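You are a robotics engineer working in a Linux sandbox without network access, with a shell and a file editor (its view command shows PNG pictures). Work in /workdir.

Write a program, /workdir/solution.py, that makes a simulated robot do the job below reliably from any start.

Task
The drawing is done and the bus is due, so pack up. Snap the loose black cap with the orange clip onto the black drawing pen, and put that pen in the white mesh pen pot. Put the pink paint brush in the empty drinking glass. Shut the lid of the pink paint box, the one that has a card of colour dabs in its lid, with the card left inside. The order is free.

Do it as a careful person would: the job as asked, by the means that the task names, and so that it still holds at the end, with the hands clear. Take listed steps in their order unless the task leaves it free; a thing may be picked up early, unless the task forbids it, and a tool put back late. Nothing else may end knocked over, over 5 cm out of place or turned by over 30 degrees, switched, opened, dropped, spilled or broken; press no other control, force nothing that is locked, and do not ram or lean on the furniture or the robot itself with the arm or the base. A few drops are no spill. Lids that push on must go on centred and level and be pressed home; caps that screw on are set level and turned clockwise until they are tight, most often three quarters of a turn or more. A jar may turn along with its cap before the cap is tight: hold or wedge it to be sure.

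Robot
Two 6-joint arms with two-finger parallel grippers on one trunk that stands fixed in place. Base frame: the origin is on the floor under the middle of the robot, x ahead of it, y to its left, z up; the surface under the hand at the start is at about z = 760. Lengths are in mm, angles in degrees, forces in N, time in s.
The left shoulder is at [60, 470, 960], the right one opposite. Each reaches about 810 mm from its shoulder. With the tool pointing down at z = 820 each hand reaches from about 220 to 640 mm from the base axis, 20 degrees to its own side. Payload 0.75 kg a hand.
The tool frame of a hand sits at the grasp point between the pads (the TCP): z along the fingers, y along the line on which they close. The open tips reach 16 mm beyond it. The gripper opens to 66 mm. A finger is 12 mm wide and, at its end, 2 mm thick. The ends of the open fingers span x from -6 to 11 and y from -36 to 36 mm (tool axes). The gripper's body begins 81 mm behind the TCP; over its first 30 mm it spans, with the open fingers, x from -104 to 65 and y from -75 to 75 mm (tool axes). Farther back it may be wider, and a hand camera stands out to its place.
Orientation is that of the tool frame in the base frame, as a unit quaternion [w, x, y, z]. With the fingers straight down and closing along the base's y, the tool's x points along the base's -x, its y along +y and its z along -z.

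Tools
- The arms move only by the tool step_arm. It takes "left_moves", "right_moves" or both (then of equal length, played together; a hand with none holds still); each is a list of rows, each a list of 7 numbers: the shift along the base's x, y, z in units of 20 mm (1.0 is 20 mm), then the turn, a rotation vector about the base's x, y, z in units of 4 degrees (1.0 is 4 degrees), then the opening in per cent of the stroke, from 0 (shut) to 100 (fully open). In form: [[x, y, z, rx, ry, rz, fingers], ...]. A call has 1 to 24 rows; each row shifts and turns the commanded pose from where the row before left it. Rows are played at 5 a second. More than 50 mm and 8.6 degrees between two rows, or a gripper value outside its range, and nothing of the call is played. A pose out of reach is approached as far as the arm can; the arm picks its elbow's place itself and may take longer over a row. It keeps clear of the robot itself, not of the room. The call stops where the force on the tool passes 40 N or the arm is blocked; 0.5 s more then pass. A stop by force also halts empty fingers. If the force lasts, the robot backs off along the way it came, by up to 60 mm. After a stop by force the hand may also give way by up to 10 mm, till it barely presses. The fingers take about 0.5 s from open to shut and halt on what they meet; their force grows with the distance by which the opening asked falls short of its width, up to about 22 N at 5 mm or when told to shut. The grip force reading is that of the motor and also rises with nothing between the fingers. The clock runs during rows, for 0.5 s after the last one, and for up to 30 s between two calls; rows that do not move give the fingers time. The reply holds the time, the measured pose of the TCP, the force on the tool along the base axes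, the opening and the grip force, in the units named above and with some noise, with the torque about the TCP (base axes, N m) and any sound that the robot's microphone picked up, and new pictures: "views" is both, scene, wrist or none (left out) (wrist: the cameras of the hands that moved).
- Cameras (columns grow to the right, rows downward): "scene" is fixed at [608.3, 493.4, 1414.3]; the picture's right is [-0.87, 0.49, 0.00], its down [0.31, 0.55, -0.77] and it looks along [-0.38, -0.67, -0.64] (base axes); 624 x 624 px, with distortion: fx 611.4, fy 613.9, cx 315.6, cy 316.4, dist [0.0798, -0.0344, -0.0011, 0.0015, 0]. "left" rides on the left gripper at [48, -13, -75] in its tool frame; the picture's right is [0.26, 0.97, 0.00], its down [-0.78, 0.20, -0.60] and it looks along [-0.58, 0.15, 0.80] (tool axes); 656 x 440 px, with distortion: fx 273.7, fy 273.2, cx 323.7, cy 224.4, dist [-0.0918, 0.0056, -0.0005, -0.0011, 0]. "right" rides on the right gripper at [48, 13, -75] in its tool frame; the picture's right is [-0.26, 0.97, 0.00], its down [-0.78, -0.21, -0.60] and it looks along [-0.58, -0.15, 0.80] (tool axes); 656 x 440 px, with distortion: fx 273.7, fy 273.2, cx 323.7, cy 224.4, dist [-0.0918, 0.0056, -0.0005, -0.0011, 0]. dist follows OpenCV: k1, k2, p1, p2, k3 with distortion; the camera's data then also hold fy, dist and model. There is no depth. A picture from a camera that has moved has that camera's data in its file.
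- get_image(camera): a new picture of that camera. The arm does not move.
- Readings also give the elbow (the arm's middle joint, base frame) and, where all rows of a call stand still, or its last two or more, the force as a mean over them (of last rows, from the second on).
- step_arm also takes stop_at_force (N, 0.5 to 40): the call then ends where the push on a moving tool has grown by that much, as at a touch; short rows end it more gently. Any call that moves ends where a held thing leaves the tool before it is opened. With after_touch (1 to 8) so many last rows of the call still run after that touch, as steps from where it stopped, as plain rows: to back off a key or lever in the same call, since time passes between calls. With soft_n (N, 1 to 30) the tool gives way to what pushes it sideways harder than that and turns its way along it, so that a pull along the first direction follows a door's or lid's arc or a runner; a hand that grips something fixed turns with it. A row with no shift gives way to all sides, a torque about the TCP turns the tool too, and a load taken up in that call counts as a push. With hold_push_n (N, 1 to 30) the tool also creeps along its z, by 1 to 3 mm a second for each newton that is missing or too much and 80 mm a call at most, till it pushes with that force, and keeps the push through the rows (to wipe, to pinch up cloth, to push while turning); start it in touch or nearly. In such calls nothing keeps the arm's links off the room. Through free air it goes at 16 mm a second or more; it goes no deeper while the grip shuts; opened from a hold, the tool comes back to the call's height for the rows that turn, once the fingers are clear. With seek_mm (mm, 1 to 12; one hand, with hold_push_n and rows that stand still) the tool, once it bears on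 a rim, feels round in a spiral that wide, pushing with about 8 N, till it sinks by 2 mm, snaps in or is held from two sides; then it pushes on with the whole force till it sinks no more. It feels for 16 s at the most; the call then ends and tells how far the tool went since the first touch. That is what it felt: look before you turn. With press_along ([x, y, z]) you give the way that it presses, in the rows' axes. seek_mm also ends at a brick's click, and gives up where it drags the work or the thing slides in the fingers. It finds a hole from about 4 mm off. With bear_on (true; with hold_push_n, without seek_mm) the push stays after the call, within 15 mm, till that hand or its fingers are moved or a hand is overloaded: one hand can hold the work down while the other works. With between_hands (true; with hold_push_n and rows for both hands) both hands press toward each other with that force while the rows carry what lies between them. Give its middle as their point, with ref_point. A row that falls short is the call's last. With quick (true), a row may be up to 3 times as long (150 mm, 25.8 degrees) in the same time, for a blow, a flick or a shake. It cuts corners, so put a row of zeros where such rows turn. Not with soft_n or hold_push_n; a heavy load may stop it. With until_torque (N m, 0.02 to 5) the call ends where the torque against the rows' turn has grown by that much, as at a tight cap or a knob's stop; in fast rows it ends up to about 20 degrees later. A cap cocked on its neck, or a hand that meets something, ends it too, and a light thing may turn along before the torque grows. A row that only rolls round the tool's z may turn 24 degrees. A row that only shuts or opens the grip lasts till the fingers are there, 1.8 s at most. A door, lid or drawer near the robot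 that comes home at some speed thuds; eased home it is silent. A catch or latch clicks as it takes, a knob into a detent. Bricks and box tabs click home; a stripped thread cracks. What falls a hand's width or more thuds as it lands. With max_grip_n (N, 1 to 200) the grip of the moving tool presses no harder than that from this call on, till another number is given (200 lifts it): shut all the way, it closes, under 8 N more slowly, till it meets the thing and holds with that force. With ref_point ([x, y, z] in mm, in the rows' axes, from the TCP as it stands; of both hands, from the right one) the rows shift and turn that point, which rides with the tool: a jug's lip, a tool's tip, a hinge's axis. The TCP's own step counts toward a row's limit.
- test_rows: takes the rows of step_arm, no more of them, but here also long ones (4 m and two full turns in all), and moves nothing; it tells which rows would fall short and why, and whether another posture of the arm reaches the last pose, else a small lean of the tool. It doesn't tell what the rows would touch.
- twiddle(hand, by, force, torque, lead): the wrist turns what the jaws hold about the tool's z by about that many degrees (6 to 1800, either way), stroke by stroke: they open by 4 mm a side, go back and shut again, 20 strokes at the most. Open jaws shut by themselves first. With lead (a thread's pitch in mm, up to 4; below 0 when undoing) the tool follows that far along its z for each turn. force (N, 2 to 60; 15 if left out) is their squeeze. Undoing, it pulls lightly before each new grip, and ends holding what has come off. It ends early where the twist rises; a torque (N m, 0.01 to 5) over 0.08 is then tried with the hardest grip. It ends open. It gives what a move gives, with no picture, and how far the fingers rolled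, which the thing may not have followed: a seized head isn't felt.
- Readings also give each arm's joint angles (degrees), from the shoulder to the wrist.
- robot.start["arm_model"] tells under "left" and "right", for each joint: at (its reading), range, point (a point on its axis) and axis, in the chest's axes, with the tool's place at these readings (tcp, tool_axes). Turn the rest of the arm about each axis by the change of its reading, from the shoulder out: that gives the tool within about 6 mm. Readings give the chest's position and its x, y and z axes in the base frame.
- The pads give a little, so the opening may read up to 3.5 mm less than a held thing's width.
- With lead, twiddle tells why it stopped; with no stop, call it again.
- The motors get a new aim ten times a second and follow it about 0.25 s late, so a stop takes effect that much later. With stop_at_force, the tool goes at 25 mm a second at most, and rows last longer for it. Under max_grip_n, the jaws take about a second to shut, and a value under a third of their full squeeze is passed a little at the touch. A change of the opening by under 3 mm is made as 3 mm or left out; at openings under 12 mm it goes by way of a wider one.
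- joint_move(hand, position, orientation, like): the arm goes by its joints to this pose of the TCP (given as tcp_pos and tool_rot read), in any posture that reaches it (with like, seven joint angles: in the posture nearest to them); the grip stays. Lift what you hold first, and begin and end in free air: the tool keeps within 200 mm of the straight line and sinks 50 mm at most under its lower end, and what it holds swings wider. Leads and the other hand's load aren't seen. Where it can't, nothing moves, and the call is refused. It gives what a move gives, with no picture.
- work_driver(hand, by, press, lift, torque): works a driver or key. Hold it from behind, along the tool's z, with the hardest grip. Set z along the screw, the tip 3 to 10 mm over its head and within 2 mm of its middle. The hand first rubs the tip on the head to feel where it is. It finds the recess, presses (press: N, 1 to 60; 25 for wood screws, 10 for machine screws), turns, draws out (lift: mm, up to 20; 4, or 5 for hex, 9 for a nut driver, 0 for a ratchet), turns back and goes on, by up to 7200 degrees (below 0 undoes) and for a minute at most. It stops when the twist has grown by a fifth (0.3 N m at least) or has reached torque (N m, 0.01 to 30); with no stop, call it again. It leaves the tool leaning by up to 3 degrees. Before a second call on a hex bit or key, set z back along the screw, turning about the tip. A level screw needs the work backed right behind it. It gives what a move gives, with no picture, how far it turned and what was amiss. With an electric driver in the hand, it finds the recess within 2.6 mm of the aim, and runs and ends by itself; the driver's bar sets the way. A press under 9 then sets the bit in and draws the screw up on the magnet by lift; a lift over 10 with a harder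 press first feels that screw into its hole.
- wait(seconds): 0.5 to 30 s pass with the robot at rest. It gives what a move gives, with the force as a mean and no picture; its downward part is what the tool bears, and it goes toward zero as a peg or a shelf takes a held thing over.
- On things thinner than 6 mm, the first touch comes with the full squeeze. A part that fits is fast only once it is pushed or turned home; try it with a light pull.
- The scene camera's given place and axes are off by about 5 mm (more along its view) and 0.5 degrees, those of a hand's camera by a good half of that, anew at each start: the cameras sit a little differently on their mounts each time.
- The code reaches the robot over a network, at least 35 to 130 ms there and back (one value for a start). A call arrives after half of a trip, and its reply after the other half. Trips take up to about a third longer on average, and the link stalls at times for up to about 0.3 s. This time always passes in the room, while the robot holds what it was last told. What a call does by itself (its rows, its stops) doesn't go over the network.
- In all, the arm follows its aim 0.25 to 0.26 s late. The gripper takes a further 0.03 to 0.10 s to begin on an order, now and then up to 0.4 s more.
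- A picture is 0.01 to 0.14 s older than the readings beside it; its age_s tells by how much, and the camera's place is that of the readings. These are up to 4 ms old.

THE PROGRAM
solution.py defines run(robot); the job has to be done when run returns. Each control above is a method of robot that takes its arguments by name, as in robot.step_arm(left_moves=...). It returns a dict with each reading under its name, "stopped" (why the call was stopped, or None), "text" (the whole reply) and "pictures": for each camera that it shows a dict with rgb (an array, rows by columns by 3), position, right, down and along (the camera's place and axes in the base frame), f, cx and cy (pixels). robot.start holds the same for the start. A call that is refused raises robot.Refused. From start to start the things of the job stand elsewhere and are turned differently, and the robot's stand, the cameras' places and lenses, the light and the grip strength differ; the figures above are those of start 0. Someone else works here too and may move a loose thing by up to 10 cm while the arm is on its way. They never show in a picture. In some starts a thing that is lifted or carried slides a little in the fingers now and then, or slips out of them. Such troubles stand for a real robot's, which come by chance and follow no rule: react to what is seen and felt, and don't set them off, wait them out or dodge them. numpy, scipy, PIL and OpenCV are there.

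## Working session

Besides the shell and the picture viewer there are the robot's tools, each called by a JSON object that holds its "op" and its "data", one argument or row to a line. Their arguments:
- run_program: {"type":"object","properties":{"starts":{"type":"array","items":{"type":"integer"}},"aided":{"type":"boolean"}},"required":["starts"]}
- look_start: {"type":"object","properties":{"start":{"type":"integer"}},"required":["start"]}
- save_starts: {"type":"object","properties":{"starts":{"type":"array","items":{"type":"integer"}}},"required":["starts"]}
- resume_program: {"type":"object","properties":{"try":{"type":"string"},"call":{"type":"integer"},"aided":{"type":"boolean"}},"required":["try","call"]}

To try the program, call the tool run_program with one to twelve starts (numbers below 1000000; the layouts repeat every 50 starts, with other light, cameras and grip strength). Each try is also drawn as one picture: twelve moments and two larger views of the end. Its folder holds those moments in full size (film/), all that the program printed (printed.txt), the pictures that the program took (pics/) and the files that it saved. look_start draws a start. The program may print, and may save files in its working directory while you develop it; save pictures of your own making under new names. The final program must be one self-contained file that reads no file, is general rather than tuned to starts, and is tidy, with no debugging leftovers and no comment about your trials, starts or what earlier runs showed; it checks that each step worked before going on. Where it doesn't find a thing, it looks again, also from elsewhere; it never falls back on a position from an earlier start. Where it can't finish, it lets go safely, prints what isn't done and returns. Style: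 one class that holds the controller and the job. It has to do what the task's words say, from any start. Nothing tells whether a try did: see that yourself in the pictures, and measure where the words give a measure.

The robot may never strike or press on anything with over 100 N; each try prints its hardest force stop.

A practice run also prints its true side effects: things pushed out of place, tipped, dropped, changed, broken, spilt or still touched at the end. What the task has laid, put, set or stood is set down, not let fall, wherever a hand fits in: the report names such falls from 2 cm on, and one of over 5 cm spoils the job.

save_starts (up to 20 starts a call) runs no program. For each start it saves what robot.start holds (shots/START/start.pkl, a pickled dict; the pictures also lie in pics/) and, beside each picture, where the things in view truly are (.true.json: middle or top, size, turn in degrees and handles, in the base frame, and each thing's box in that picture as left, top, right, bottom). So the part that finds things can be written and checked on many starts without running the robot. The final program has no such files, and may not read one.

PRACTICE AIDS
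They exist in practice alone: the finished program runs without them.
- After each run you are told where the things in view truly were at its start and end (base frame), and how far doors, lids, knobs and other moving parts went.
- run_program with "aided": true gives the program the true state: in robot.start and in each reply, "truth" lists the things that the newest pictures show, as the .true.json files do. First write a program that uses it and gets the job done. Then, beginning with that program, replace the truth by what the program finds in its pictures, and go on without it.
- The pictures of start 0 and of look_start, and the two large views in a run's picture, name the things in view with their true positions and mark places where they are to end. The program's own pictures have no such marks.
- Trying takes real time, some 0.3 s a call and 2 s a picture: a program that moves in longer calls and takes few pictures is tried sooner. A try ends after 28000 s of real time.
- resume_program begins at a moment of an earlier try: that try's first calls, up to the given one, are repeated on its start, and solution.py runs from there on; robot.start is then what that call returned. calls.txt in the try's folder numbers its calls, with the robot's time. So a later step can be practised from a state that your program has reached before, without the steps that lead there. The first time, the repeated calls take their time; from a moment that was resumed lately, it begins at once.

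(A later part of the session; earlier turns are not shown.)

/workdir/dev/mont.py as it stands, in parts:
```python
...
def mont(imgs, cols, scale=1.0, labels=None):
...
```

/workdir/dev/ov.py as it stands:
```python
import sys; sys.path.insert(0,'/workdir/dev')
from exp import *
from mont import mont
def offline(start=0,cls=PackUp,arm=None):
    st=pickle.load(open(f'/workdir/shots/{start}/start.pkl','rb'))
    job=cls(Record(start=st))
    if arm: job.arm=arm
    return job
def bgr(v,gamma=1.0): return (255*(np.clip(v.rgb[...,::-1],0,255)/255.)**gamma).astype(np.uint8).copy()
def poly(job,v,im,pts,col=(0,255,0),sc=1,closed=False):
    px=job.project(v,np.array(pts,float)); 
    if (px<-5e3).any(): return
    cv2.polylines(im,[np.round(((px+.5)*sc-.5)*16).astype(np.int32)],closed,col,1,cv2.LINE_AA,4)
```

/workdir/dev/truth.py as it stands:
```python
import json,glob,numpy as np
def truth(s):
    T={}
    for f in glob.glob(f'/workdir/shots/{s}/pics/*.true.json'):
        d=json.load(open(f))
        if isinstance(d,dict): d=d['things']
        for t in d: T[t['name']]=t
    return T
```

```bash
cd /workdir; cmp solution.py dev/core.py && echo same; ls runs/043_start30 runs/043_start30/film; cat runs/043_start30/printed.txt; tail -50 runs/043_start30/calls.txt | cut -c1-220
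```

```text
same
runs/043_start30:
calls.txt
film
film.png
pics
printed.txt
solution.py

runs/043_start30/film:
00_0s.png
01_25s.png
02_58s.png
03_85s.png
04_115s.png
05_190s.png
06_244s.png
07_344s.png
08_453s.png
09_588s.png
10_814s.png
11_885s.png
Trouble: the glass has been moved
Trouble: the glass has been moved
339 772.5 s step_arm
340 773.6 s wait
341 773.6 s get_image
342 779.2 s step_arm
343 780.2 s step_arm
344 781.2 s wait
345 781.3 s get_image
346 782.4 s wait
347 782.5 s get_image
348 787.3 s step_arm
349 791.8 s step_arm
350 792.9 s wait
351 793.0 s get_image
352 798.7 s step_arm
353 804.1 s step_arm
354 807.3 s step_arm
355 808.4 s wait
356 808.4 s get_image
357 814.2 s step_arm
358 817.7 s step_arm
359 818.8 s wait
360 818.9 s get_image
361 836.0 s step_arm
362 838.4 s step_arm
363 844.3 s step_arm
364 845.4 s wait
365 845.5 s get_image
366 851.0 s step_arm
367 852.4 s step_arm
368 853.4 s wait
369 853.6 s get_image
370 854.7 s wait
371 854.7 s get_image
372 856.7 s step_arm
373 857.4 s step_arm
374 862.8 s step_arm
375 863.9 s wait
376 864.0 s get_image
377 865.1 s wait
378 865.1 s get_image
379 866.2 s step_arm
380 867.1 s step_arm
381 869.1 s step_arm
382 870.2 s wait
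383 870.2 s get_image
384 871.4 s wait
385 871.4 s get_image
386 876.3 s step_arm
387 881.7 s step_arm
388 885.1 s step_arm
```

View /workdir/runs/043_start30/film.png

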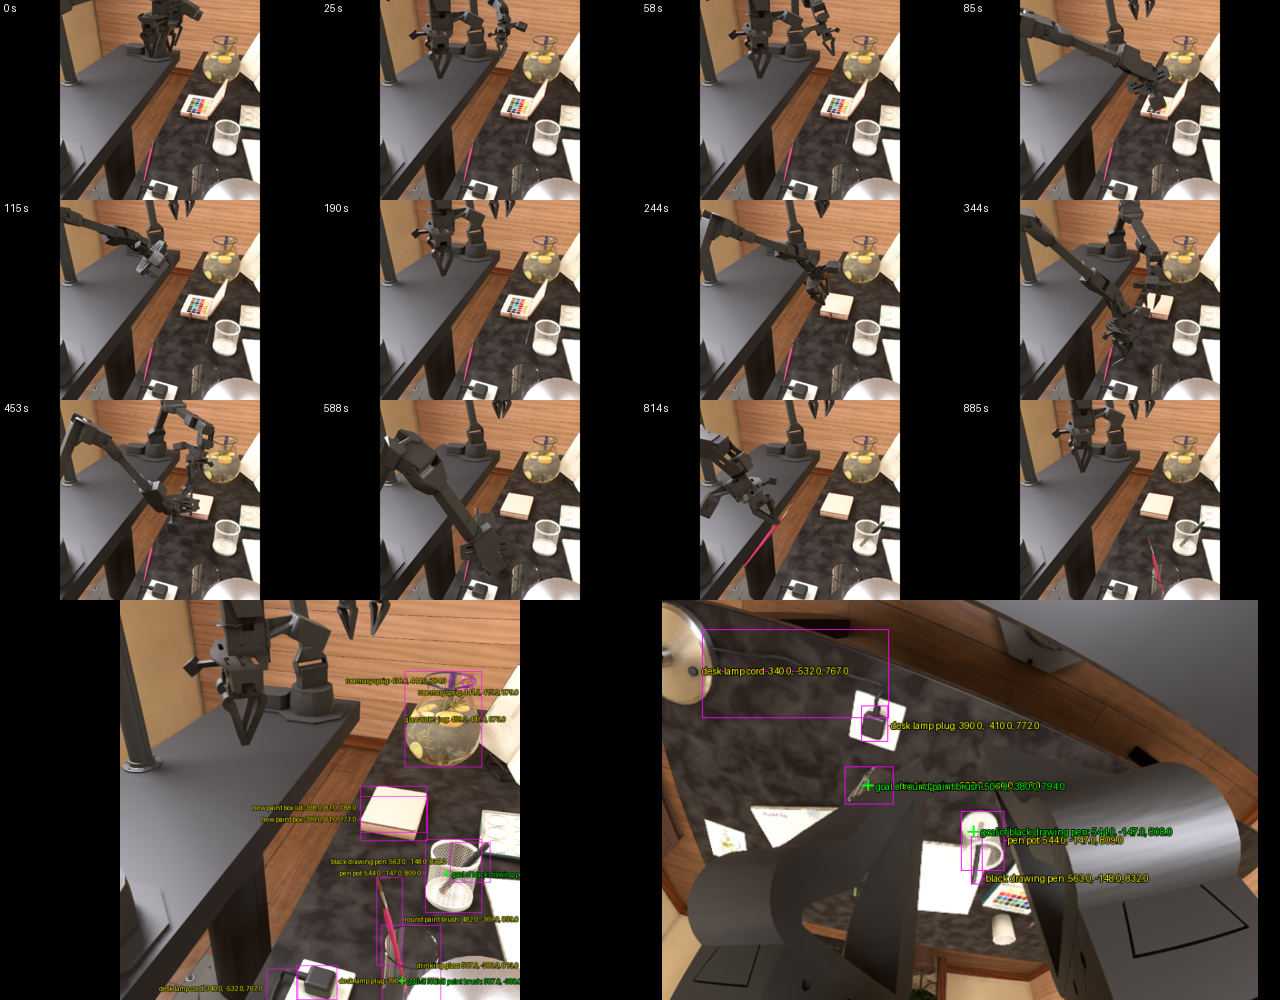

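```bash
cd /workdir; ls runs/043_start30/pics | grep png | tail -32; cat dev/mont.py
```

```text
304_left.png
306_right.png
311_left.png
313_right.png
319_left.png
321_right.png
326_right.png
330_right.png
333_right.png
337_right.png
340_right.png
344_right.png
353_right.png
364_left.png
369_left.png
371_right.png
376_right.png
380_right.png
383_right.png
388_left.png
392_left.png
394_right.png
398_right.png
403_right.png
408_right.png
413_left.png
417_left.png
419_right.png
425_left.png
427_right.png
432_left.png
434_right.png
import sys, numpy as np, cv2
def mont(imgs, cols, scale=1.0, labels=None):
    ims=[]
    for i,im in enumerate(imgs):
        if isinstance(im,str): im=cv2.imread(im)
        im=cv2.resize(im,None,fx=scale,fy=scale,interpolation=cv2.INTER_AREA if scale<1 else cv2.INTER_CUBIC)
        if im.ndim==2: im=cv2.cvtColor(im,cv2.COLOR_GRAY2BGR)
        if labels: cv2.putText(im,str(labels[i]),(4,18),cv2.FONT_HERSHEY_SIMPLEX,0.6,(0,255,0),2)
        ims.append(im)
    h=max(i.shape[0] for i in ims); w=max(i.shape[1] for i in ims)
    rows=(len(ims)+cols-1)//cols
    out=np.zeros((rows*h,cols*w,3),np.uint8)
    for k,im in enumerate(ims):
        r,c=divmod(k,cols); out[r*h:r*h+im.shape[0],c*w:c*w+im.shape[1]]=im
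    return out
if __name__=='__main__':
    out=sys.argv[1]; cols=int(sys.argv[2]); sc=float(sys.argv[3]); fs=sys.argv[4:]
    cv2.imwrite(out,mont(fs,cols,sc,[f.split('/')[-1][:-4] for f in fs]))
```

```bash
cd /workdir/runs/043_start30/pics; python3 ../../../dev/mont.py /workdir/view/a.png 3 0.8 364_left.png 369_left.png 371_right.png 388_left.png 392_left.png 394_right.png 413_left.png 417_left.png 419_right.png 425_left.png 432_left.png 434_right.png
```

```text
(no output)
```

View /workdir/view/a.png

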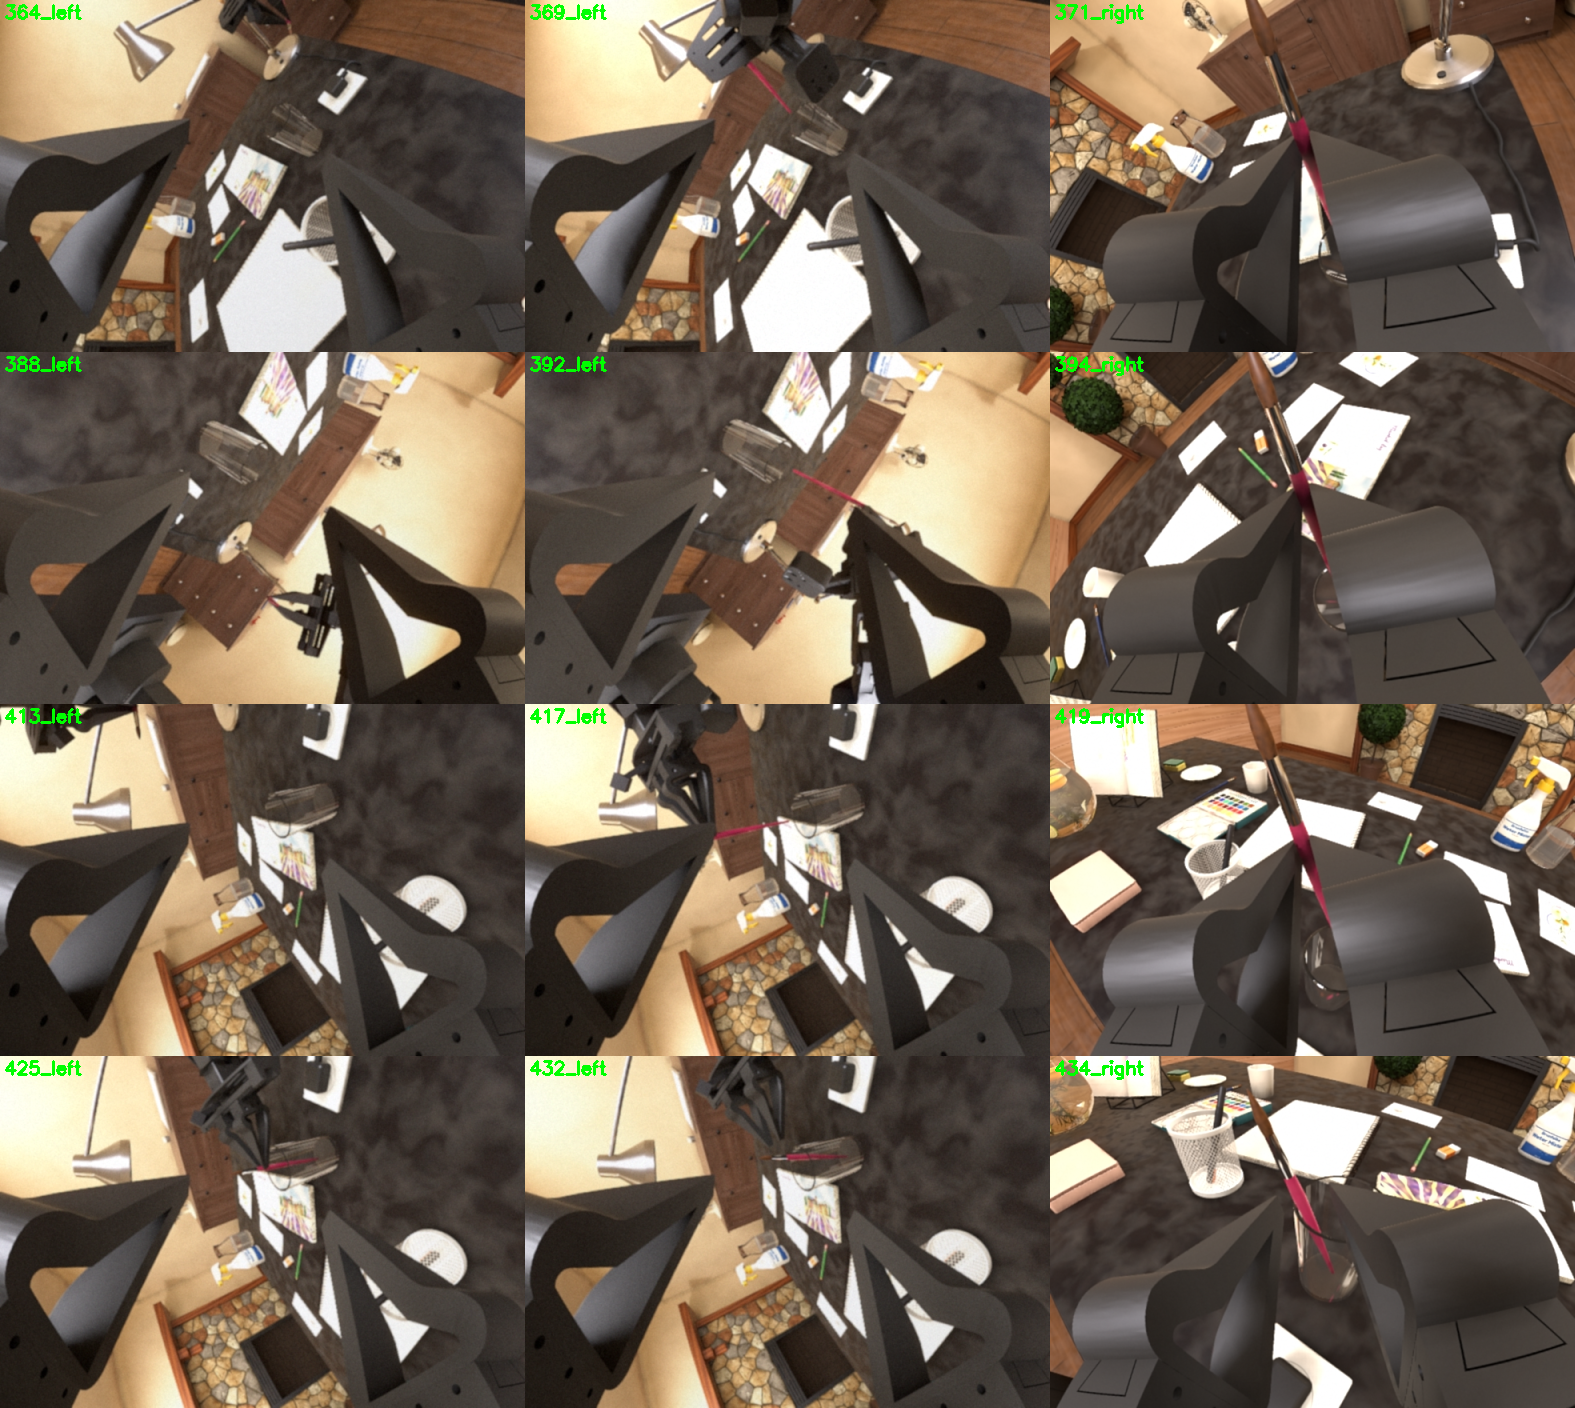

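```bash
cd /workdir; cat > dev/ends.py <<'E'
"""ends.py RUN: the large end views and the last hand pictures of each start"""
import sys,glob,cv2,numpy as np
from mont import mont
run=sys.argv[1]; ds=sorted(glob.glob('/workdir/runs/%s_start*'%run))
if len(sys.argv)>2: ds=[d for d in ds if d.split('start')[1] in sys.argv[2:]]
ims=[];labs=[]
for d in ds:
    k=d.split('start')[1]
    f=sorted(glob.glob(d+'/film/*.png'))[-1]; ims.append(cv2.resize(cv2.imread(f),(440,440))); labs.append(k)
    ps=sorted(glob.glob(d+'/pics/*.png'))[-2:]
    for p in ps: ims.append(cv2.imread(p)); labs.append(k+' '+p.split('/')[-1][:-4])
    print(k,repr(open(d+'/printed.txt').read()) if glob.glob(d+'/printed.txt') else '')
cv2.imwrite('/workdir/view/a.png',mont(ims,3,0.8,labs))
E
cd dev; python3 ends.py 043 31 32 33 34
```

```text
31 ''
32 ''
33 ''
34 ''
```

View /workdir/view/a.png

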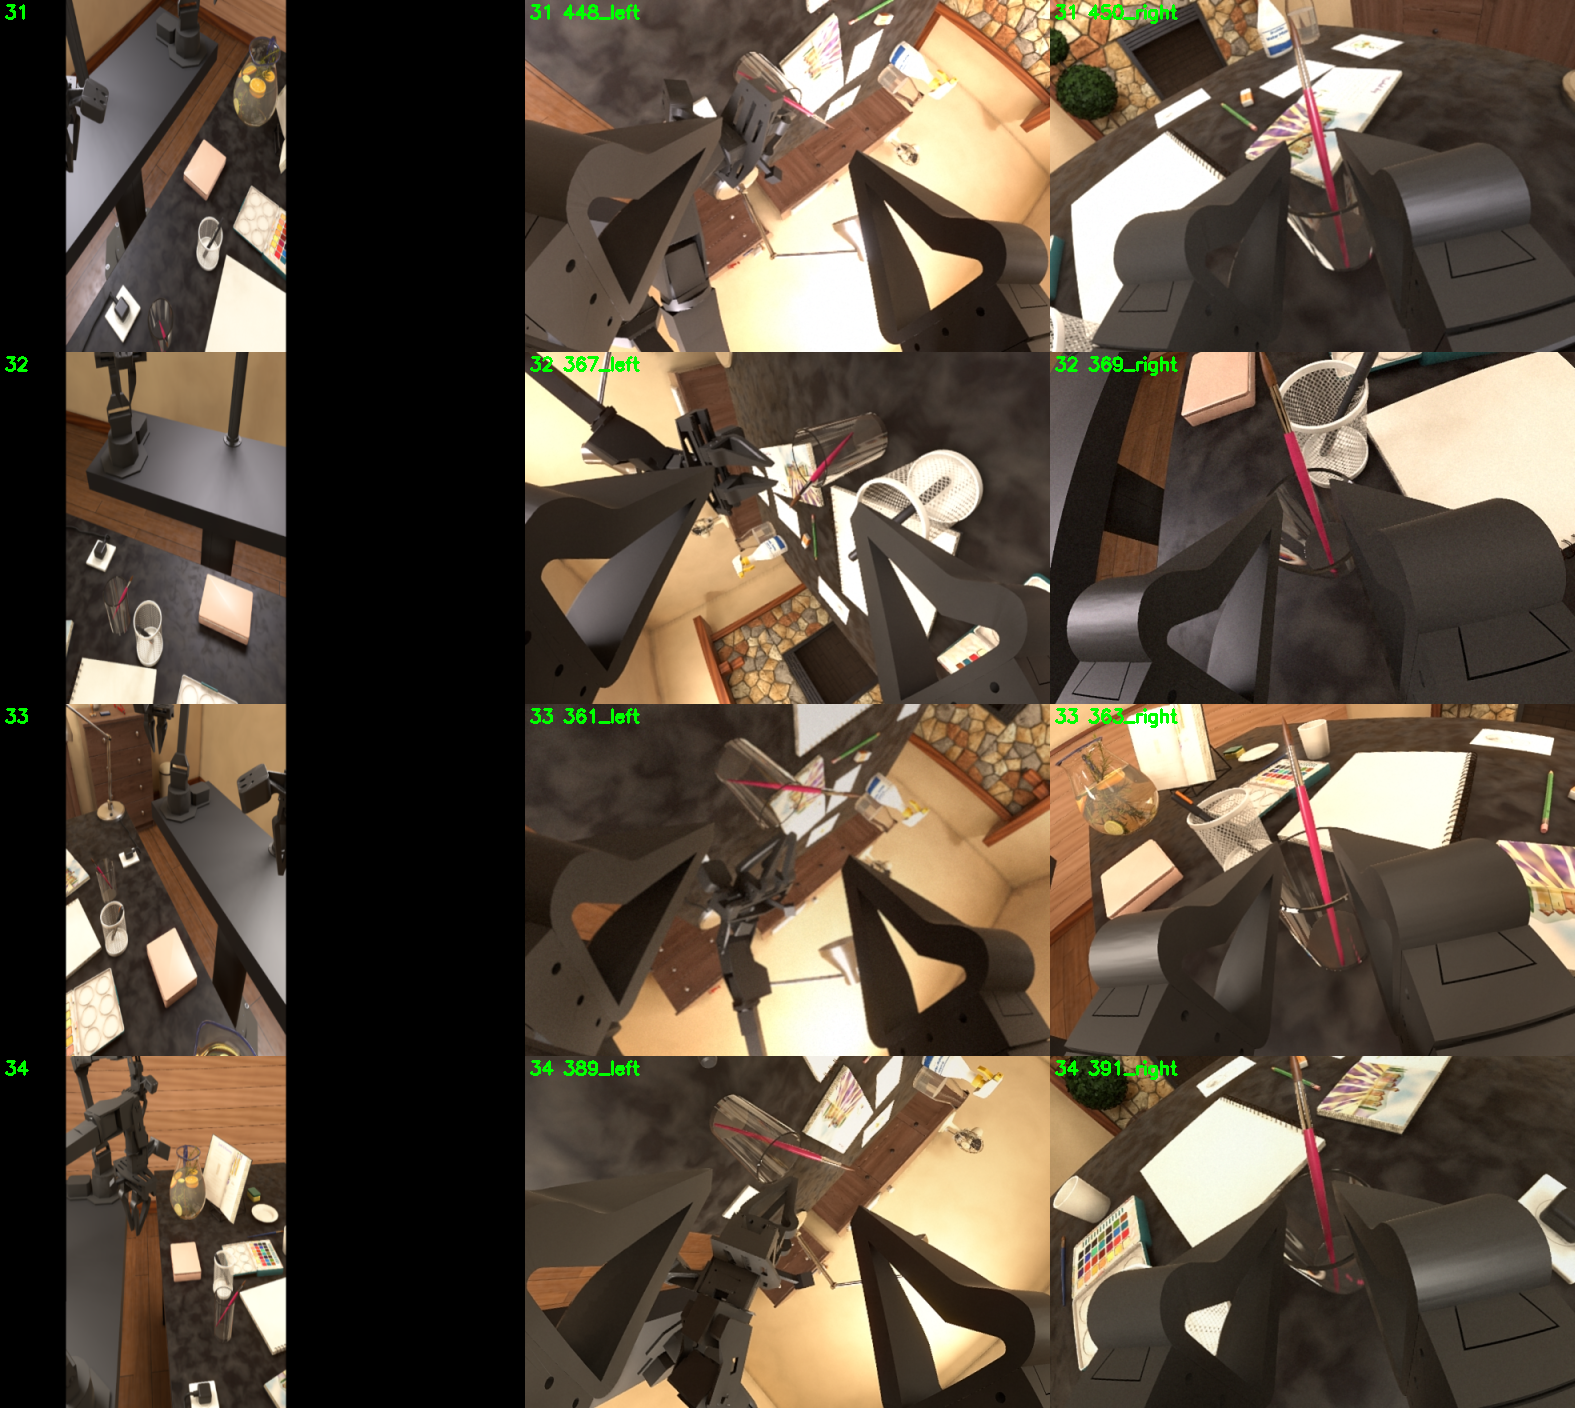

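{"op": "run_program", "data": {
  "starts": [35,36,37,38,39]
}}

```text
start 35: the program ran to its end; ended at 709 s after 314 calls; force stops 0; side effects: none; picture: runs/044_start35/film.png
truly, at the start (base frame, mm): black drawing pen middle [480.0, -53.0, 765.0], turned 0.0 degrees; pen pot middle [560.0, -80.0, 809.0], turned -90.0 degrees; round paint brush middle [390.0, -226.0, 763.0], turned 64.0 degrees; drinking glass middle [542.0, -234.0, 813.0], turned -105.0 degrees; new paint box lid middle [489.0, 130.0, 836.0], turned to 112.7 degrees (shut 0.0, open 185.0); colour swatch card middle [487.0, 130.0, 834.0], turned -90.0 degrees; new sepia paint pan middle [375.0, 105.0, 775.0], turned -90.0 degrees; new olive paint pan middle [375.0, 124.0, 775.0], turned -90.0 degrees; new slate paint pan middle [375.0, 87.0, 775.0], turned -90.0 degrees; new umber paint pan middle [375.0, 142.0, 775.0], turned -90.0 degrees; new black paint pan middle [375.0, 68.0, 775.0], turned -90.0 degrees; new mint green paint pan middle [396.0, 105.0, 775.0], turned -90.0 degrees; new turquoise paint pan middle [396.0, 124.0, 775.0], turned -90.0 degrees; new cobalt paint pan middle [396.0, 87.0, 775.0], turned -90.0 degrees; new sap green paint pan middle [375.0, 161.0, 775.0], turned -90.0 degrees; new indigo paint pan middle [396.0, 142.0, 775.0], turned -90.0 degrees
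truly, at the end (base frame, mm): black drawing pen middle [530.0, -20.0, 823.0], turned 118.0 degrees; pen pot middle [537.0, -29.0, 809.0], turned -90.0 degrees; round paint brush middle [558.0, -220.0, 852.0], turned 41.0 degrees; drinking glass middle [542.0, -234.0, 813.0], turned -105.0 degrees; new paint box lid middle [398.0, 131.0, 788.0], turned to -0.0 degrees (shut 0.0, open 185.0); desk lamp plug middle [390.0, -360.0, 772.0], turned -90.0 degrees; glass water jug middle [459.0, 497.0, 873.0], turned -90.0 degrees; desk lamp cord middle [340.0, -481.0, 767.0]; new paint box middle [399.0, 131.0, 771.0], turned -90.0 degrees
truly, parts that move: new paint box lid turns from 0 (shut) to 185 (open) degrees: 112.7 at the start, -0 to 112.7 on the way, -0 at the end; desk lamp switch slides from 0 (shut) to 2 (open) mm: -0 at the start, -0 to -0 on the way, -0 at the end; pocket journal cover turns from 0 (shut) to 180 (open) degrees: 180 at the start, 180 to 180 on the way, 180 at the end; top sketchbook page turns from 0 (shut) to 178 (open) degrees: -0 at the start, -0 to -0 on the way, -0 at the end; used paint box lid turns from 0 (shut) to 185 (open) degrees: 183.2 at the start, 183.2 to 183.2 on the way, 183.2 at the end

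start 36: the program ran to its end; ended at 724 s after 332 calls; force stops 0; side effects: none; picture: runs/044_start36/film.png
truly, at the start (base frame, mm): black drawing pen middle [530.0, -53.0, 765.0], turned 0.0 degrees; pen pot middle [610.0, -80.0, 809.0], turned -90.0 degrees; round paint brush middle [464.0, -222.0, 763.0], turned -56.0 degrees; drinking glass middle [585.0, -180.0, 813.0], turned -78.0 degrees; new paint box lid middle [539.0, 130.0, 836.0], turned to 112.7 degrees (shut 0.0, open 185.0); new umber paint pan middle [425.0, 142.0, 775.0], turned -90.0 degrees; new sap green paint pan middle [425.0, 161.0, 775.0], turned -90.0 degrees; new olive paint pan middle [425.0, 124.0, 775.0], turned -90.0 degrees; new sienna paint pan middle [425.0, 180.0, 775.0], turned -90.0 degrees; new sepia paint pan middle [425.0, 105.0, 775.0], turned -90.0 degrees; new slate paint pan middle [425.0, 87.0, 775.0], turned -90.0 degrees; new indigo paint pan middle [446.0, 142.0, 775.0], turned -90.0 degrees; new sky blue paint pan middle [446.0, 161.0, 775.0], turned -90.0 degrees; new turquoise paint pan middle [446.0, 124.0, 775.0], turned -90.0 degrees; new black paint pan middle [425.0, 68.0, 775.0], turned -90.0 degrees; new teal paint pan middle [446.0, 180.0, 775.0], turned -90.0 degrees
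truly, at the end (base frame, mm): black drawing pen middle [630.0, -80.0, 833.0], turned -131.0 degrees; pen pot middle [610.0, -80.0, 809.0], turned -90.0 degrees; round paint brush middle [597.0, -198.0, 851.0], turned -53.0 degrees; drinking glass middle [585.0, -180.0, 813.0], turned -78.0 degrees; new paint box lid middle [445.0, 131.0, 788.0], turned to -0.0 degrees (shut 0.0, open 185.0); desk lamp plug middle [440.0, -360.0, 772.0], turned -90.0 degrees; glass water jug middle [509.0, 497.0, 873.0], turned -90.0 degrees; desk lamp cord middle [390.0, -481.0, 767.0]; new paint box middle [446.0, 131.0, 771.0], turned -90.0 degrees
truly, parts that move: new paint box lid turns from 0 (shut) to 185 (open) degrees: 112.7 at the start, -0 to 112.7 on the way, -0 at the end; pocket journal cover turns from 0 (shut) to 180 (open) degrees: 180 at the start, 180 to 180 on the way, 180 at the end; desk lamp switch slides from 0 (shut) to 2 (open) mm: -0 at the start, -0 to -0 on the way, -0 at the end; top sketchbook page turns from 0 (shut) to 178 (open) degrees: -0 at the start, -0 to -0 on the way, -0 at the end; used paint box lid turns from 0 (shut) to 185 (open) degrees: 183.2 at the start, 183.2 to 183.2 on the way, 183.2 at the end

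start 37: the program ran to its end; ended at 798 s after 357 calls; force stops 0; side effects: none; picture: runs/044_start37/film.png
truly, at the start (base frame, mm): black drawing pen middle [480.0, -53.0, 765.0], turned 0.0 degrees; pen pot middle [542.0, -94.0, 809.0], turned -175.0 degrees; round paint brush middle [386.0, -70.0, 763.0], turned -51.0 degrees; drinking glass middle [477.0, -294.0, 813.0], turned -175.0 degrees; new paint box lid middle [489.0, 130.0, 836.0], turned to 112.7 degrees (shut 0.0, open 185.0); new olive paint pan middle [375.0, 124.0, 775.0], turned -90.0 degrees; new sepia paint pan middle [375.0, 105.0, 775.0], turned -90.0 degrees; new umber paint pan middle [375.0, 142.0, 775.0], turned -90.0 degrees; new slate paint pan middle [375.0, 87.0, 775.0], turned -90.0 degrees; new sap green paint pan middle [375.0, 161.0, 775.0], turned -90.0 degrees; colour swatch card middle [487.0, 130.0, 834.0], turned -90.0 degrees; new black paint pan middle [375.0, 68.0, 775.0], turned -90.0 degrees; new sienna paint pan middle [375.0, 180.0, 775.0], turned -90.0 degrees; new turquoise paint pan middle [396.0, 124.0, 775.0], turned -90.0 degrees; new mint green paint pan middle [396.0, 105.0, 775.0], turned -90.0 degrees; new indigo paint pan middle [396.0, 142.0, 775.0], turned -90.0 degrees
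truly, at the end (base frame, mm): black drawing pen middle [540.0, -78.0, 831.0], turned -110.0 degrees; pen pot middle [542.0, -94.0, 809.0], turned -175.0 degrees; round paint brush middle [490.0, -311.0, 852.0], turned -54.0 degrees; drinking glass middle [477.0, -294.0, 813.0], turned -175.0 degrees; new paint box lid middle [398.0, 132.0, 788.0], turned to -0.0 degrees (shut 0.0, open 185.0); desk lamp plug middle [390.0, -360.0, 772.0], turned -90.0 degrees; glass water jug middle [459.0, 497.0, 873.0], turned -90.0 degrees; desk lamp cord middle [340.0, -481.0, 767.0]; new paint box middle [398.0, 132.0, 771.0], turned -91.0 degrees
truly, parts that move: new paint box lid turns from 0 (shut) to 185 (open) degrees: 112.7 at the start, -0 to 112.7 on the way, -0 at the end; desk lamp switch slides from 0 (shut) to 2 (open) mm: -0 at the start, -0 to -0 on the way, -0 at the end; pocket journal cover turns from 0 (shut) to 180 (open) degrees: 180 at the start, 180 to 180 on the way, 180 at the end; used paint box lid turns from 0 (shut) to 185 (open) degrees: 183.2 at the start, 183.2 to 183.2 on the way, 183.2 at the end; top sketchbook page turns from 0 (shut) to 178 (open) degrees: -0 at the start, -0 to -0 on the way, -0 at the end

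start 38: the program ran to its end; ended at 751 s after 336 calls; force stops 0; side effects: none; picture: runs/044_start38/film.png
truly, at the start (base frame, mm): black drawing pen middle [480.0, -53.0, 765.0], turned 0.0 degrees; pen pot middle [560.0, -80.0, 809.0], turned -90.0 degrees; round paint brush middle [371.0, -95.0, 763.0], turned -101.0 degrees; drinking glass middle [463.0, -226.0, 813.0], turned 114.0 degrees; new paint box lid middle [489.0, 130.0, 836.0], turned to 112.7 degrees (shut 0.0, open 185.0); colour swatch card middle [487.0, 130.0, 834.0], turned -90.0 degrees; new sap green paint pan middle [375.0, 161.0, 775.0], turned -90.0 degrees; new umber paint pan middle [375.0, 142.0, 775.0], turned -90.0 degrees; new sienna paint pan middle [375.0, 180.0, 775.0], turned -90.0 degrees; new olive paint pan middle [375.0, 124.0, 775.0], turned -90.0 degrees; new sky blue paint pan middle [396.0, 161.0, 775.0], turned -90.0 degrees; new sepia paint pan middle [375.0, 105.0, 775.0], turned -90.0 degrees; new indigo paint pan middle [396.0, 142.0, 775.0], turned -90.0 degrees; new teal paint pan middle [396.0, 180.0, 775.0], turned -90.0 degrees; new turquoise paint pan middle [396.0, 124.0, 775.0], turned -90.0 degrees; new slate paint pan middle [375.0, 87.0, 775.0], turned -90.0 degrees
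truly, at the end (base frame, mm): black drawing pen middle [581.0, -81.0, 833.0], turned -176.0 degrees; pen pot middle [560.0, -80.0, 809.0], turned -90.0 degrees; round paint brush middle [462.0, -205.0, 851.0], turned 93.0 degrees; drinking glass middle [463.0, -226.0, 813.0], turned 114.0 degrees; new paint box lid middle [397.0, 132.0, 788.0], turned to -0.0 degrees (shut 0.0, open 185.0); desk lamp plug middle [390.0, -360.0, 772.0], turned -90.0 degrees; glass water jug middle [459.0, 497.0, 873.0], turned -90.0 degrees; desk lamp cord middle [340.0, -481.0, 767.0]; new paint box middle [398.0, 132.0, 771.0], turned -91.0 degrees
truly, parts that move: new paint box lid turns from 0 (shut) to 185 (open) degrees: 112.7 at the start, 0 to 112.7 on the way, -0 at the end; desk lamp switch slides from 0 (shut) to 2 (open) mm: -0 at the start, -0 to -0 on the way, -0 at the end; pocket journal cover turns from 0 (shut) to 180 (open) degrees: 180 at the start, 180 to 180 on the way, 180 at the end; top sketchbook page turns from 0 (shut) to 178 (open) degrees: -0 at the start, -0 to -0 on the way, -0 at the end; used paint box lid turns from 0 (shut) to 185 (open) degrees: 183.2 at the start, 183.2 to 183.2 on the way, 183.2 at the end

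start 39: the program ran to its end; ended at 312 s after 146 calls; force stops 0; side effects: none; picture: runs/044_start39/film.png
truly, at the start (base frame, mm): black drawing pen middle [480.0, -53.0, 765.0], turned 0.0 degrees; pen pot middle [542.0, -55.0, 809.0], turned -96.0 degrees; round paint brush middle [358.0, -117.0, 763.0], turned -51.0 degrees; drinking glass middle [514.0, -188.0, 813.0], turned 72.0 degrees; new paint box lid middle [489.0, 130.0, 836.0], turned to 112.7 degrees (shut 0.0, open 185.0); colour swatch card middle [487.0, 130.0, 834.0], turned -90.0 degrees; new umber paint pan middle [375.0, 142.0, 775.0], turned -90.0 degrees; new olive paint pan middle [375.0, 124.0, 775.0], turned -90.0 degrees; new sap green paint pan middle [375.0, 161.0, 775.0], turned -90.0 degrees; new sepia paint pan middle [375.0, 105.0, 775.0], turned -90.0 degrees; new sienna paint pan middle [375.0, 180.0, 775.0], turned -90.0 degrees; new indigo paint pan middle [396.0, 142.0, 775.0], turned -90.0 degrees; new slate paint pan middle [375.0, 87.0, 775.0], turned -90.0 degrees; new turquoise paint pan middle [396.0, 124.0, 775.0], turned -90.0 degrees; new sky blue paint pan middle [396.0, 161.0, 775.0], turned -90.0 degrees; new mint green paint pan middle [396.0, 105.0, 775.0], turned -90.0 degrees
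truly, at the end (base frame, mm): black drawing pen middle [480.0, -53.0, 765.0], turned 0.0 degrees; pen pot middle [542.0, -55.0, 809.0], turned -96.0 degrees; round paint brush middle [358.0, -117.0, 763.0], turned -51.0 degrees; drinking glass middle [476.0, -267.0, 813.0], turned 71.0 degrees; new paint box lid middle [398.0, 131.0, 788.0], turned to -0.0 degrees (shut 0.0, open 185.0); rosemary sprig middle [438.0, 494.0, 884.0], turned -91.0 degrees; rosemary sprig middle [441.0, 465.0, 879.0], turned -85.0 degrees; glass water jug middle [459.0, 497.0, 873.0], turned -90.0 degrees; desk lamp plug middle [390.0, -360.0, 772.0], turned -90.0 degrees; desk lamp cord middle [340.0, -482.0, 767.0]; new paint box middle [399.0, 131.0, 771.0], turned -90.0 degrees
truly, parts that move: new paint box lid turns from 0 (shut) to 185 (open) degrees: 112.7 at the start, -0 to 112.7 on the way, -0 at the end; pocket journal cover turns from 0 (shut) to 180 (open) degrees: 180 at the start, 180 to 180 on the way, 180 at the end; top sketchbook page turns from 0 (shut) to 178 (open) degrees: -0 at the start, -0 to -0 on the way, -0 at the end; used paint box lid turns from 0 (shut) to 185 (open) degrees: 183.2 at the start, 183.2 to 183.2 on the way, 183.2 at the end
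Trouble: no hand gets a view of the table
Trouble: no hand gets a view of the table
Trouble: no hand gets a view of the table
Trouble: no hand gets a view of the table
Trouble: no hand gets a view of the table
Not done: capping the pen and putting it in the pot
Trouble: no hand gets a view of the table
Trouble: no hand gets a view of the table
Trouble: no hand gets a view of the table
Trouble: no hand gets a view of the table
Trouble: no hand gets a view of the table
Not done: putting the brush in the glass
```

```bash
cd /workdir; tail -32 runs/044_start39/calls.txt | cut -c1-200; ls runs/044_start39/pics | grep png | tail -16; cd runs/044_start39/pics; python3 ../../../dev/mont.py /workdir/view/a.png 3 0.8 $(ls *.png | tail -9)
```

```text
115 232.2 s step_arm
116 233.0 s step_arm
117 233.8 s step_arm
118 235.4 s step_arm
119 237.2 s step_arm
120 240.7 s step_arm
121 243.0 s step_arm
122 244.2 s step_arm
123 245.3 s wait
124 245.4 s get_image
125 250.9 s step_arm
126 253.3 s step_arm
127 254.5 s wait
128 254.6 s get_image
129 257.5 s step_arm
130 258.6 s wait
131 258.7 s get_image
132 264.2 s step_arm
133 265.6 s step_arm
134 269.1 s step_arm
135 270.2 s wait
136 270.4 s get_image
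137 275.4 s step_arm
138 276.5 s wait
139 276.6 s get_image
140 282.2 s step_arm
141 287.6 s step_arm
142 290.6 s step_arm
143 291.7 s wait
144 291.8 s get_image
145 307.5 s step_arm
146 312.0 s step_arm
103_right.png
106_right.png
109_right.png
113_right.png
116_right.png
119_right.png
124_left.png
127_left.png
132_right.png
137_right.png
154_left.png
158_left.png
162_left.png
167_right.png
171_right.png
177_right.png
```

View /workdir/view/a.png

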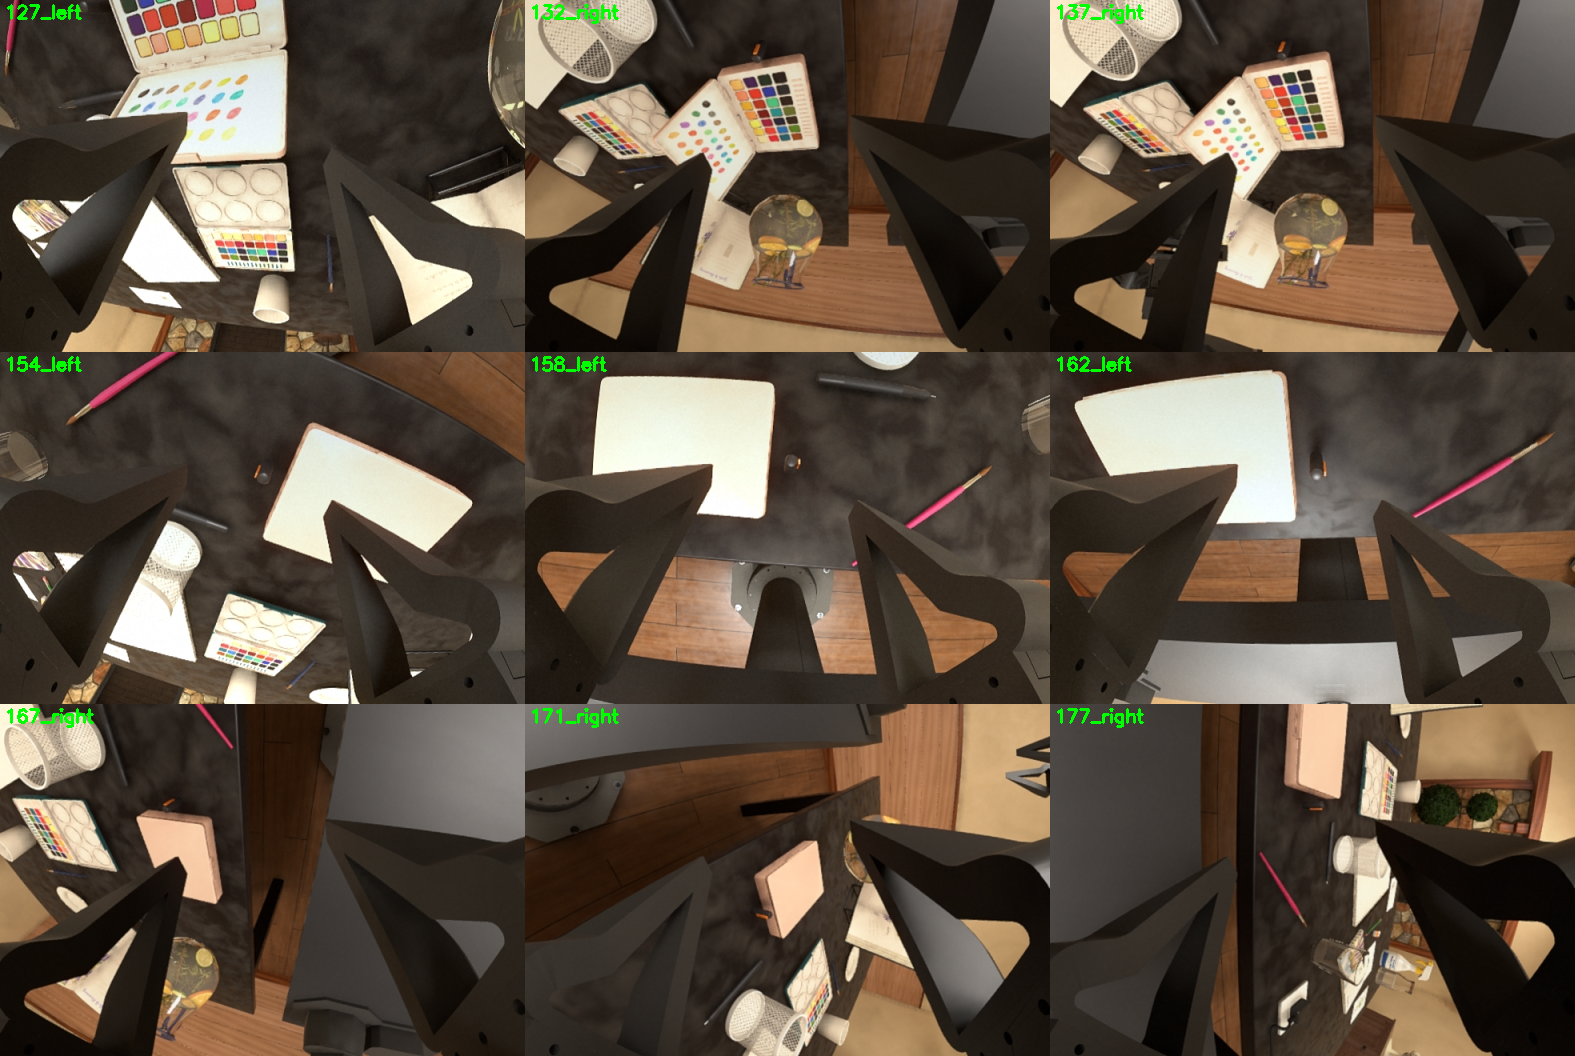

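```bash
cd /workdir; grep -h ' stock ' runs/0{32,33,38,39,41,42}_start*/out.txt | awk '{print $5,$7}' | sort -k2 | tr '\n' ';'; echo; grep -h -E 'found (pot|glass)' runs/0{32,33,38,39,41,42}_start*/out.txt | awk '{print $4,$5}' | sort | uniq -c | tr '\n' ';'; echo; cat dev/dry.py; sed -n 1,60p dev/exp.py
```

```text
0.40 0.25;0.46 0.30;0.30 0.32;0.37 0.32;0.38 0.32;0.41 0.32;0.44 0.32;0.40 0.33;0.41 0.33;0.41 0.33;0.47 0.33;0.37 0.34;0.40 0.34;0.31 0.35;0.43 0.35;0.48 0.35;0.30 0.36;0.42 0.36;0.42 0.36;0.45 0.36;0.48 0.36;0.43 0.37;0.48 0.37;0.33 0.38;0.37 0.38;0.39 0.38;0.45 0.38;0.46 0.38;0.46 0.38;0.39 0.39;0.40 0.39;0.46 0.39;0.46 0.39;0.38 0.40;0.41 0.40;0.38 0.41;0.40 0.42;0.48 0.42;0.38 0.43;0.49 0.43;
      1 glass 0.32;      3 glass 0.33;      1 glass 0.34;      4 glass 0.35;      4 glass 0.36;      9 glass 0.37;      1 glass 0.38;      5 glass 0.39;      3 glass 0.40;      3 glass 0.41;      2 glass 0.42;      7 glass 0.43;      5 glass 0.44;      1 glass 0.45;      3 glass 0.46;      1 pot 0.31;      1 pot 0.36;      1 pot 0.37;      1 pot 0.38;      3 pot 0.39;      3 pot 0.40;      1 pot 0.41;      3 pot 0.42;      3 pot 0.43;      2 pot 0.44;      3 pot 0.45;      4 pot 0.46;      7 pot 0.47;      3 pot 0.48;      2 pot 0.49;      3 pot 0.50;      1 pot 0.51;      3 pot 0.52;      2 pot 0.53;
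"""Kinematic dry run: no physics, truth instead of vision."""
from ov import *
from truth import truth
import exp
class Dry(PackUp):
    verbose=True
    def setup(s,start):
        s.number=start; s.T=truth(start); s.state=dict(s.state); s.out=[]; s.rows=0; s.looks=0
        g=lambda k:([t for n,t in s.T.items() if k in n] or [None])[0]
        lid=g('box lid'); s.box=Record(place=np.array(lid['pivot'])-[60,80,22],yaw=0.,lid=112.7); x,y,_=s.box.place; s.lane=Record(front=x-60,left=y+210,right=y-640)
        for n,k in (('pot','pen pot'),('glass','drinking')): s.vessels[n]=Record(place=np.r_[g(k)['centre'][:2],TABLE],score=1)
        def lying(n,c,yaw): a=heading(yaw); return Record(name=n,end=np.r_[c[:2],TABLE+RODS[n].radius]-a*RODS[n].length/2,axes=frame(a,-Z),score=1,sure=False)
        s.rods['pen']=lying('pen',g('drawing pen')['centre'],90); b=g('round paint'); s.rods['brush']=lying('brush',b['centre'],b['yaw'])
        s.rods['cap']=Record(name='cap',end=s.box.place+[-10,-101,0],axes=frame(Z,-Y),score=1,sure=False)
        for h in HANDS: s.park(h)
        return s
    def say(s,*a): s.out.append(' '.join(map(str,a)))
    def follow(s,h,path,**k): s.arm[h].read=np.array(path[-1]); s.arm[h].aim=s.arm[h].read.copy(); s.rows+=len(path); return True
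    def command(s,aims): return True
    def relax(s,*h): pass
    def settle(s,*a,**k): pass
    def press(s,*a): s.heard+='click snap'; return True
    def grip(s,h,o,**k): s.arm[h].opening=o; s.state[h+'_grip_width']=o or 8; return o or 8
    def look(s,h,shown=None): s.looks+=1; return Record(camera=h)
    def sight_pans(s,v,t=0): return None
    def vessel_moved(s,n,v): return False
    def watch_over(s,plan,target,*a):
        v=super().watch_over(plan,target,*a); h=s.other(plan.hand); c=s.hand_camera(h,s.arm[h].read)[0]; s.say('  watcher',h,v and (round(np.linalg.norm(c-target)),round(90-angle_between(c-target,Z)))); s.blind+=not v; return v
    blind=0
    def locate_rod(s,n,views,*a): s.say('  find',n,[v.camera[0] for v in views]); return [Record(**{**vars(s.rods[n]),'score':1})]
    def locate_vessel(s,n,views,*a): s.say('  find',n,[v.camera[0] for v in views]); return s.vessels[n]
    def streak_in(s,*a): return 1
    def route(s,h,goal,*a):
        s.goal=goal; r=super().route(h,goal,*a)
        if not r: pickle.dump((h,{k:v for k,v in vars(s).items() if k!='robot'}),open('/tmp/route_%d_%d.pkl'%(s.number,s.rows),'wb'))
        return r
    notes=''
    def again(s,f,*a):
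        for i in range(4):
            try: return f(*a)
            except Trouble as e:
                s.notes+=' | '+str(e)+' '+'>'.join(f.name for f in traceback.extract_tb(e.__traceback__)[1:]); s.say('  TROUBLE',e)
                if i==3: raise
    def let_go(s,h,**k):
        r=s.held(h); s.say('  let go',h,r.name,np.round(s.middle(r)),np.round(r.axes[:,2],1)); super().let_go(h,**k)
    def rod_moved(s,*a): return False
    def fit_load(s,h,views): load,(tcp,axes)=s.arm[h].load,s.pose(h); s.say('  inspect',load.name,len(views)); return Record(name=load.name,end=tcp+axes@load.end,axes=axes@load.axes,score=9)
    def pick(s,rod,plan): s.say('  pick',rod.name,plan.hand,np.round(plan.values,1),'score %.0f'%plan.score,np.round(plan.postures[-1])); super().pick(rod,plan)
    def plan_meeting(s,*a):
        t0=time.process_time(); p=super().plan_meeting(*a); s.say('  meeting',a[0],a[3],p and (round(p.score),np.round(p.values[:7]),np.round(p.holder.postures[0]),np.round(p.mover.postures[1])),'%.1fs'%(time.process_time()-t0)); return p
    def plan_stow(s,h,l,n,like=None):
        p=super().plan_stow(h,l,n,like)
        if l is s.arm[h].load: s.say('  plan_stow',h,n,p and (round(p.score),np.round(p.values),np.round(p.postures[1])))
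        return p
def one(start):
    t0=time.process_time(); job=offline(start,Dry).setup(start); res='OK'
    try: [job.again(*a) for a in ((job.shut_lid,),(job.cap_pen,),(job.stow,'capped pen','pot'),(job.stow,'brush','glass'))]; res+=job.notes
    except Trouble as e: res='TROUBLE '+str(e)+' '+'>'.join(f.name for f in traceback.extract_tb(e.__traceback__)); pickle.dump({k:v for k,v in vars(job).items() if k not in('robot',)},open('/tmp/dry%d.pkl'%start,'wb'))
    except Exception: res=traceback.format_exc()
    return '%d box %s: %s  blind %d rows %d looks %d cpu %.0f'%(start,job.box.place[:2],res,job.blind,job.rows,job.looks,time.process_time()-t0),job.out
if __name__=='__main__':
    from multiprocessing import Pool
    v=sys.argv[1]=='v'; starts=list(map(int,sys.argv[2:])) or range(30)
    for head,out in Pool(2).imap(one,starts):
        print(head,flush=True)
        if v: print('\n'.join(out))
        elif 'OK' not in head: print('\n'.join(out[-2:]))
import sys, pickle, time, traceback; sys.path.insert(0,'/workdir/dev')
from core import *
np.set_printoptions(precision=2,suppress=True,linewidth=160)
LOG=None
def log(*a):
    global LOG
    if LOG is None: LOG=open('out.txt','w')
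    print(*a,file=LOG,flush=True)
class Spy:
    """wraps the robot: counts calls, logs sounds and stops"""
    def __init__(s,robot): s.r=robot; s.start=robot.start; s.Refused=robot.Refused; s.n=0; s.truth={}; s.note(robot.start)
    def note(s,d):
        for t in d.get('truth') or []: s.truth[t['name']]=t
    def __getattr__(s,name):
        f=getattr(s.r,name)
        def g(**k):
            try: d=f(**k)
            except s.Refused as e: log('  [refused',name,str(e)[:200],']'); raise
            s.n+=1; s.note(d); s.last=d
            ex=[l for l in d['text'].split('\n') if not l.startswith(('t:','left_','right_','chest','right joints','left joints','stops so','truth','hardest press'))]
            if ex and name!='get_image': log('  [call',s.n,'t',d.get('t'),']',' | '.join(ex)[:300])
            return d
        return g
def T(job,key):
    return [t for n,t in job.robot.truth.items() if key in n][0]
def truth_world(job):
    lid=T(job,'box lid'); job.box=Record(place=np.array(lid['pivot'])-[60,80,22],yaw=0.,lid=lid['now'])
    for n,k,r,h in (('pot','pen pot',41,98),('glass','drinking glass',38,105)):
        job.things[n]=Record(place=np.r_[T(job,k)['centre'][:2],TABLE],radius=r,height=h)
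    job.lane=Record(front=job.box.place[0]-60,left=job.box.place[1]+210,right=job.box.place[1]-640)
    job.things['cap']=Record(place=job.box.place+[-10,-101,0],radius=7,height=37)
def dump(obj,name):
    def strip(o):
        if isinstance(o,Record):
            d=dict(vars(o))
            if 'rgb' in d: d['rgb']=d['rgb'].astype(np.uint8)
            return Record(**{k:strip(v) for k,v in d.items()})
        if isinstance(o,(list,tuple)): return [strip(x) for x in o]
        if isinstance(o,dict): return {k:strip(v) for k,v in o.items()}
        return o
    pickle.dump(strip(obj),open(name,'wb'))
def save_state(job,name):
    pickle.dump({k:v for k,v in vars(job).items() if k not in('robot','state')},open(name,'wb'))
    log('state saved at call',job.robot.n,'t',job.state['t'])
def load_state(cls,robot,name):
    job=cls.__new__(cls); vars(job).update(pickle.load(open(name,'rb'))); job.robot=Spy(robot); job.note(job.robot.wait(seconds=0.5))
    return job
```

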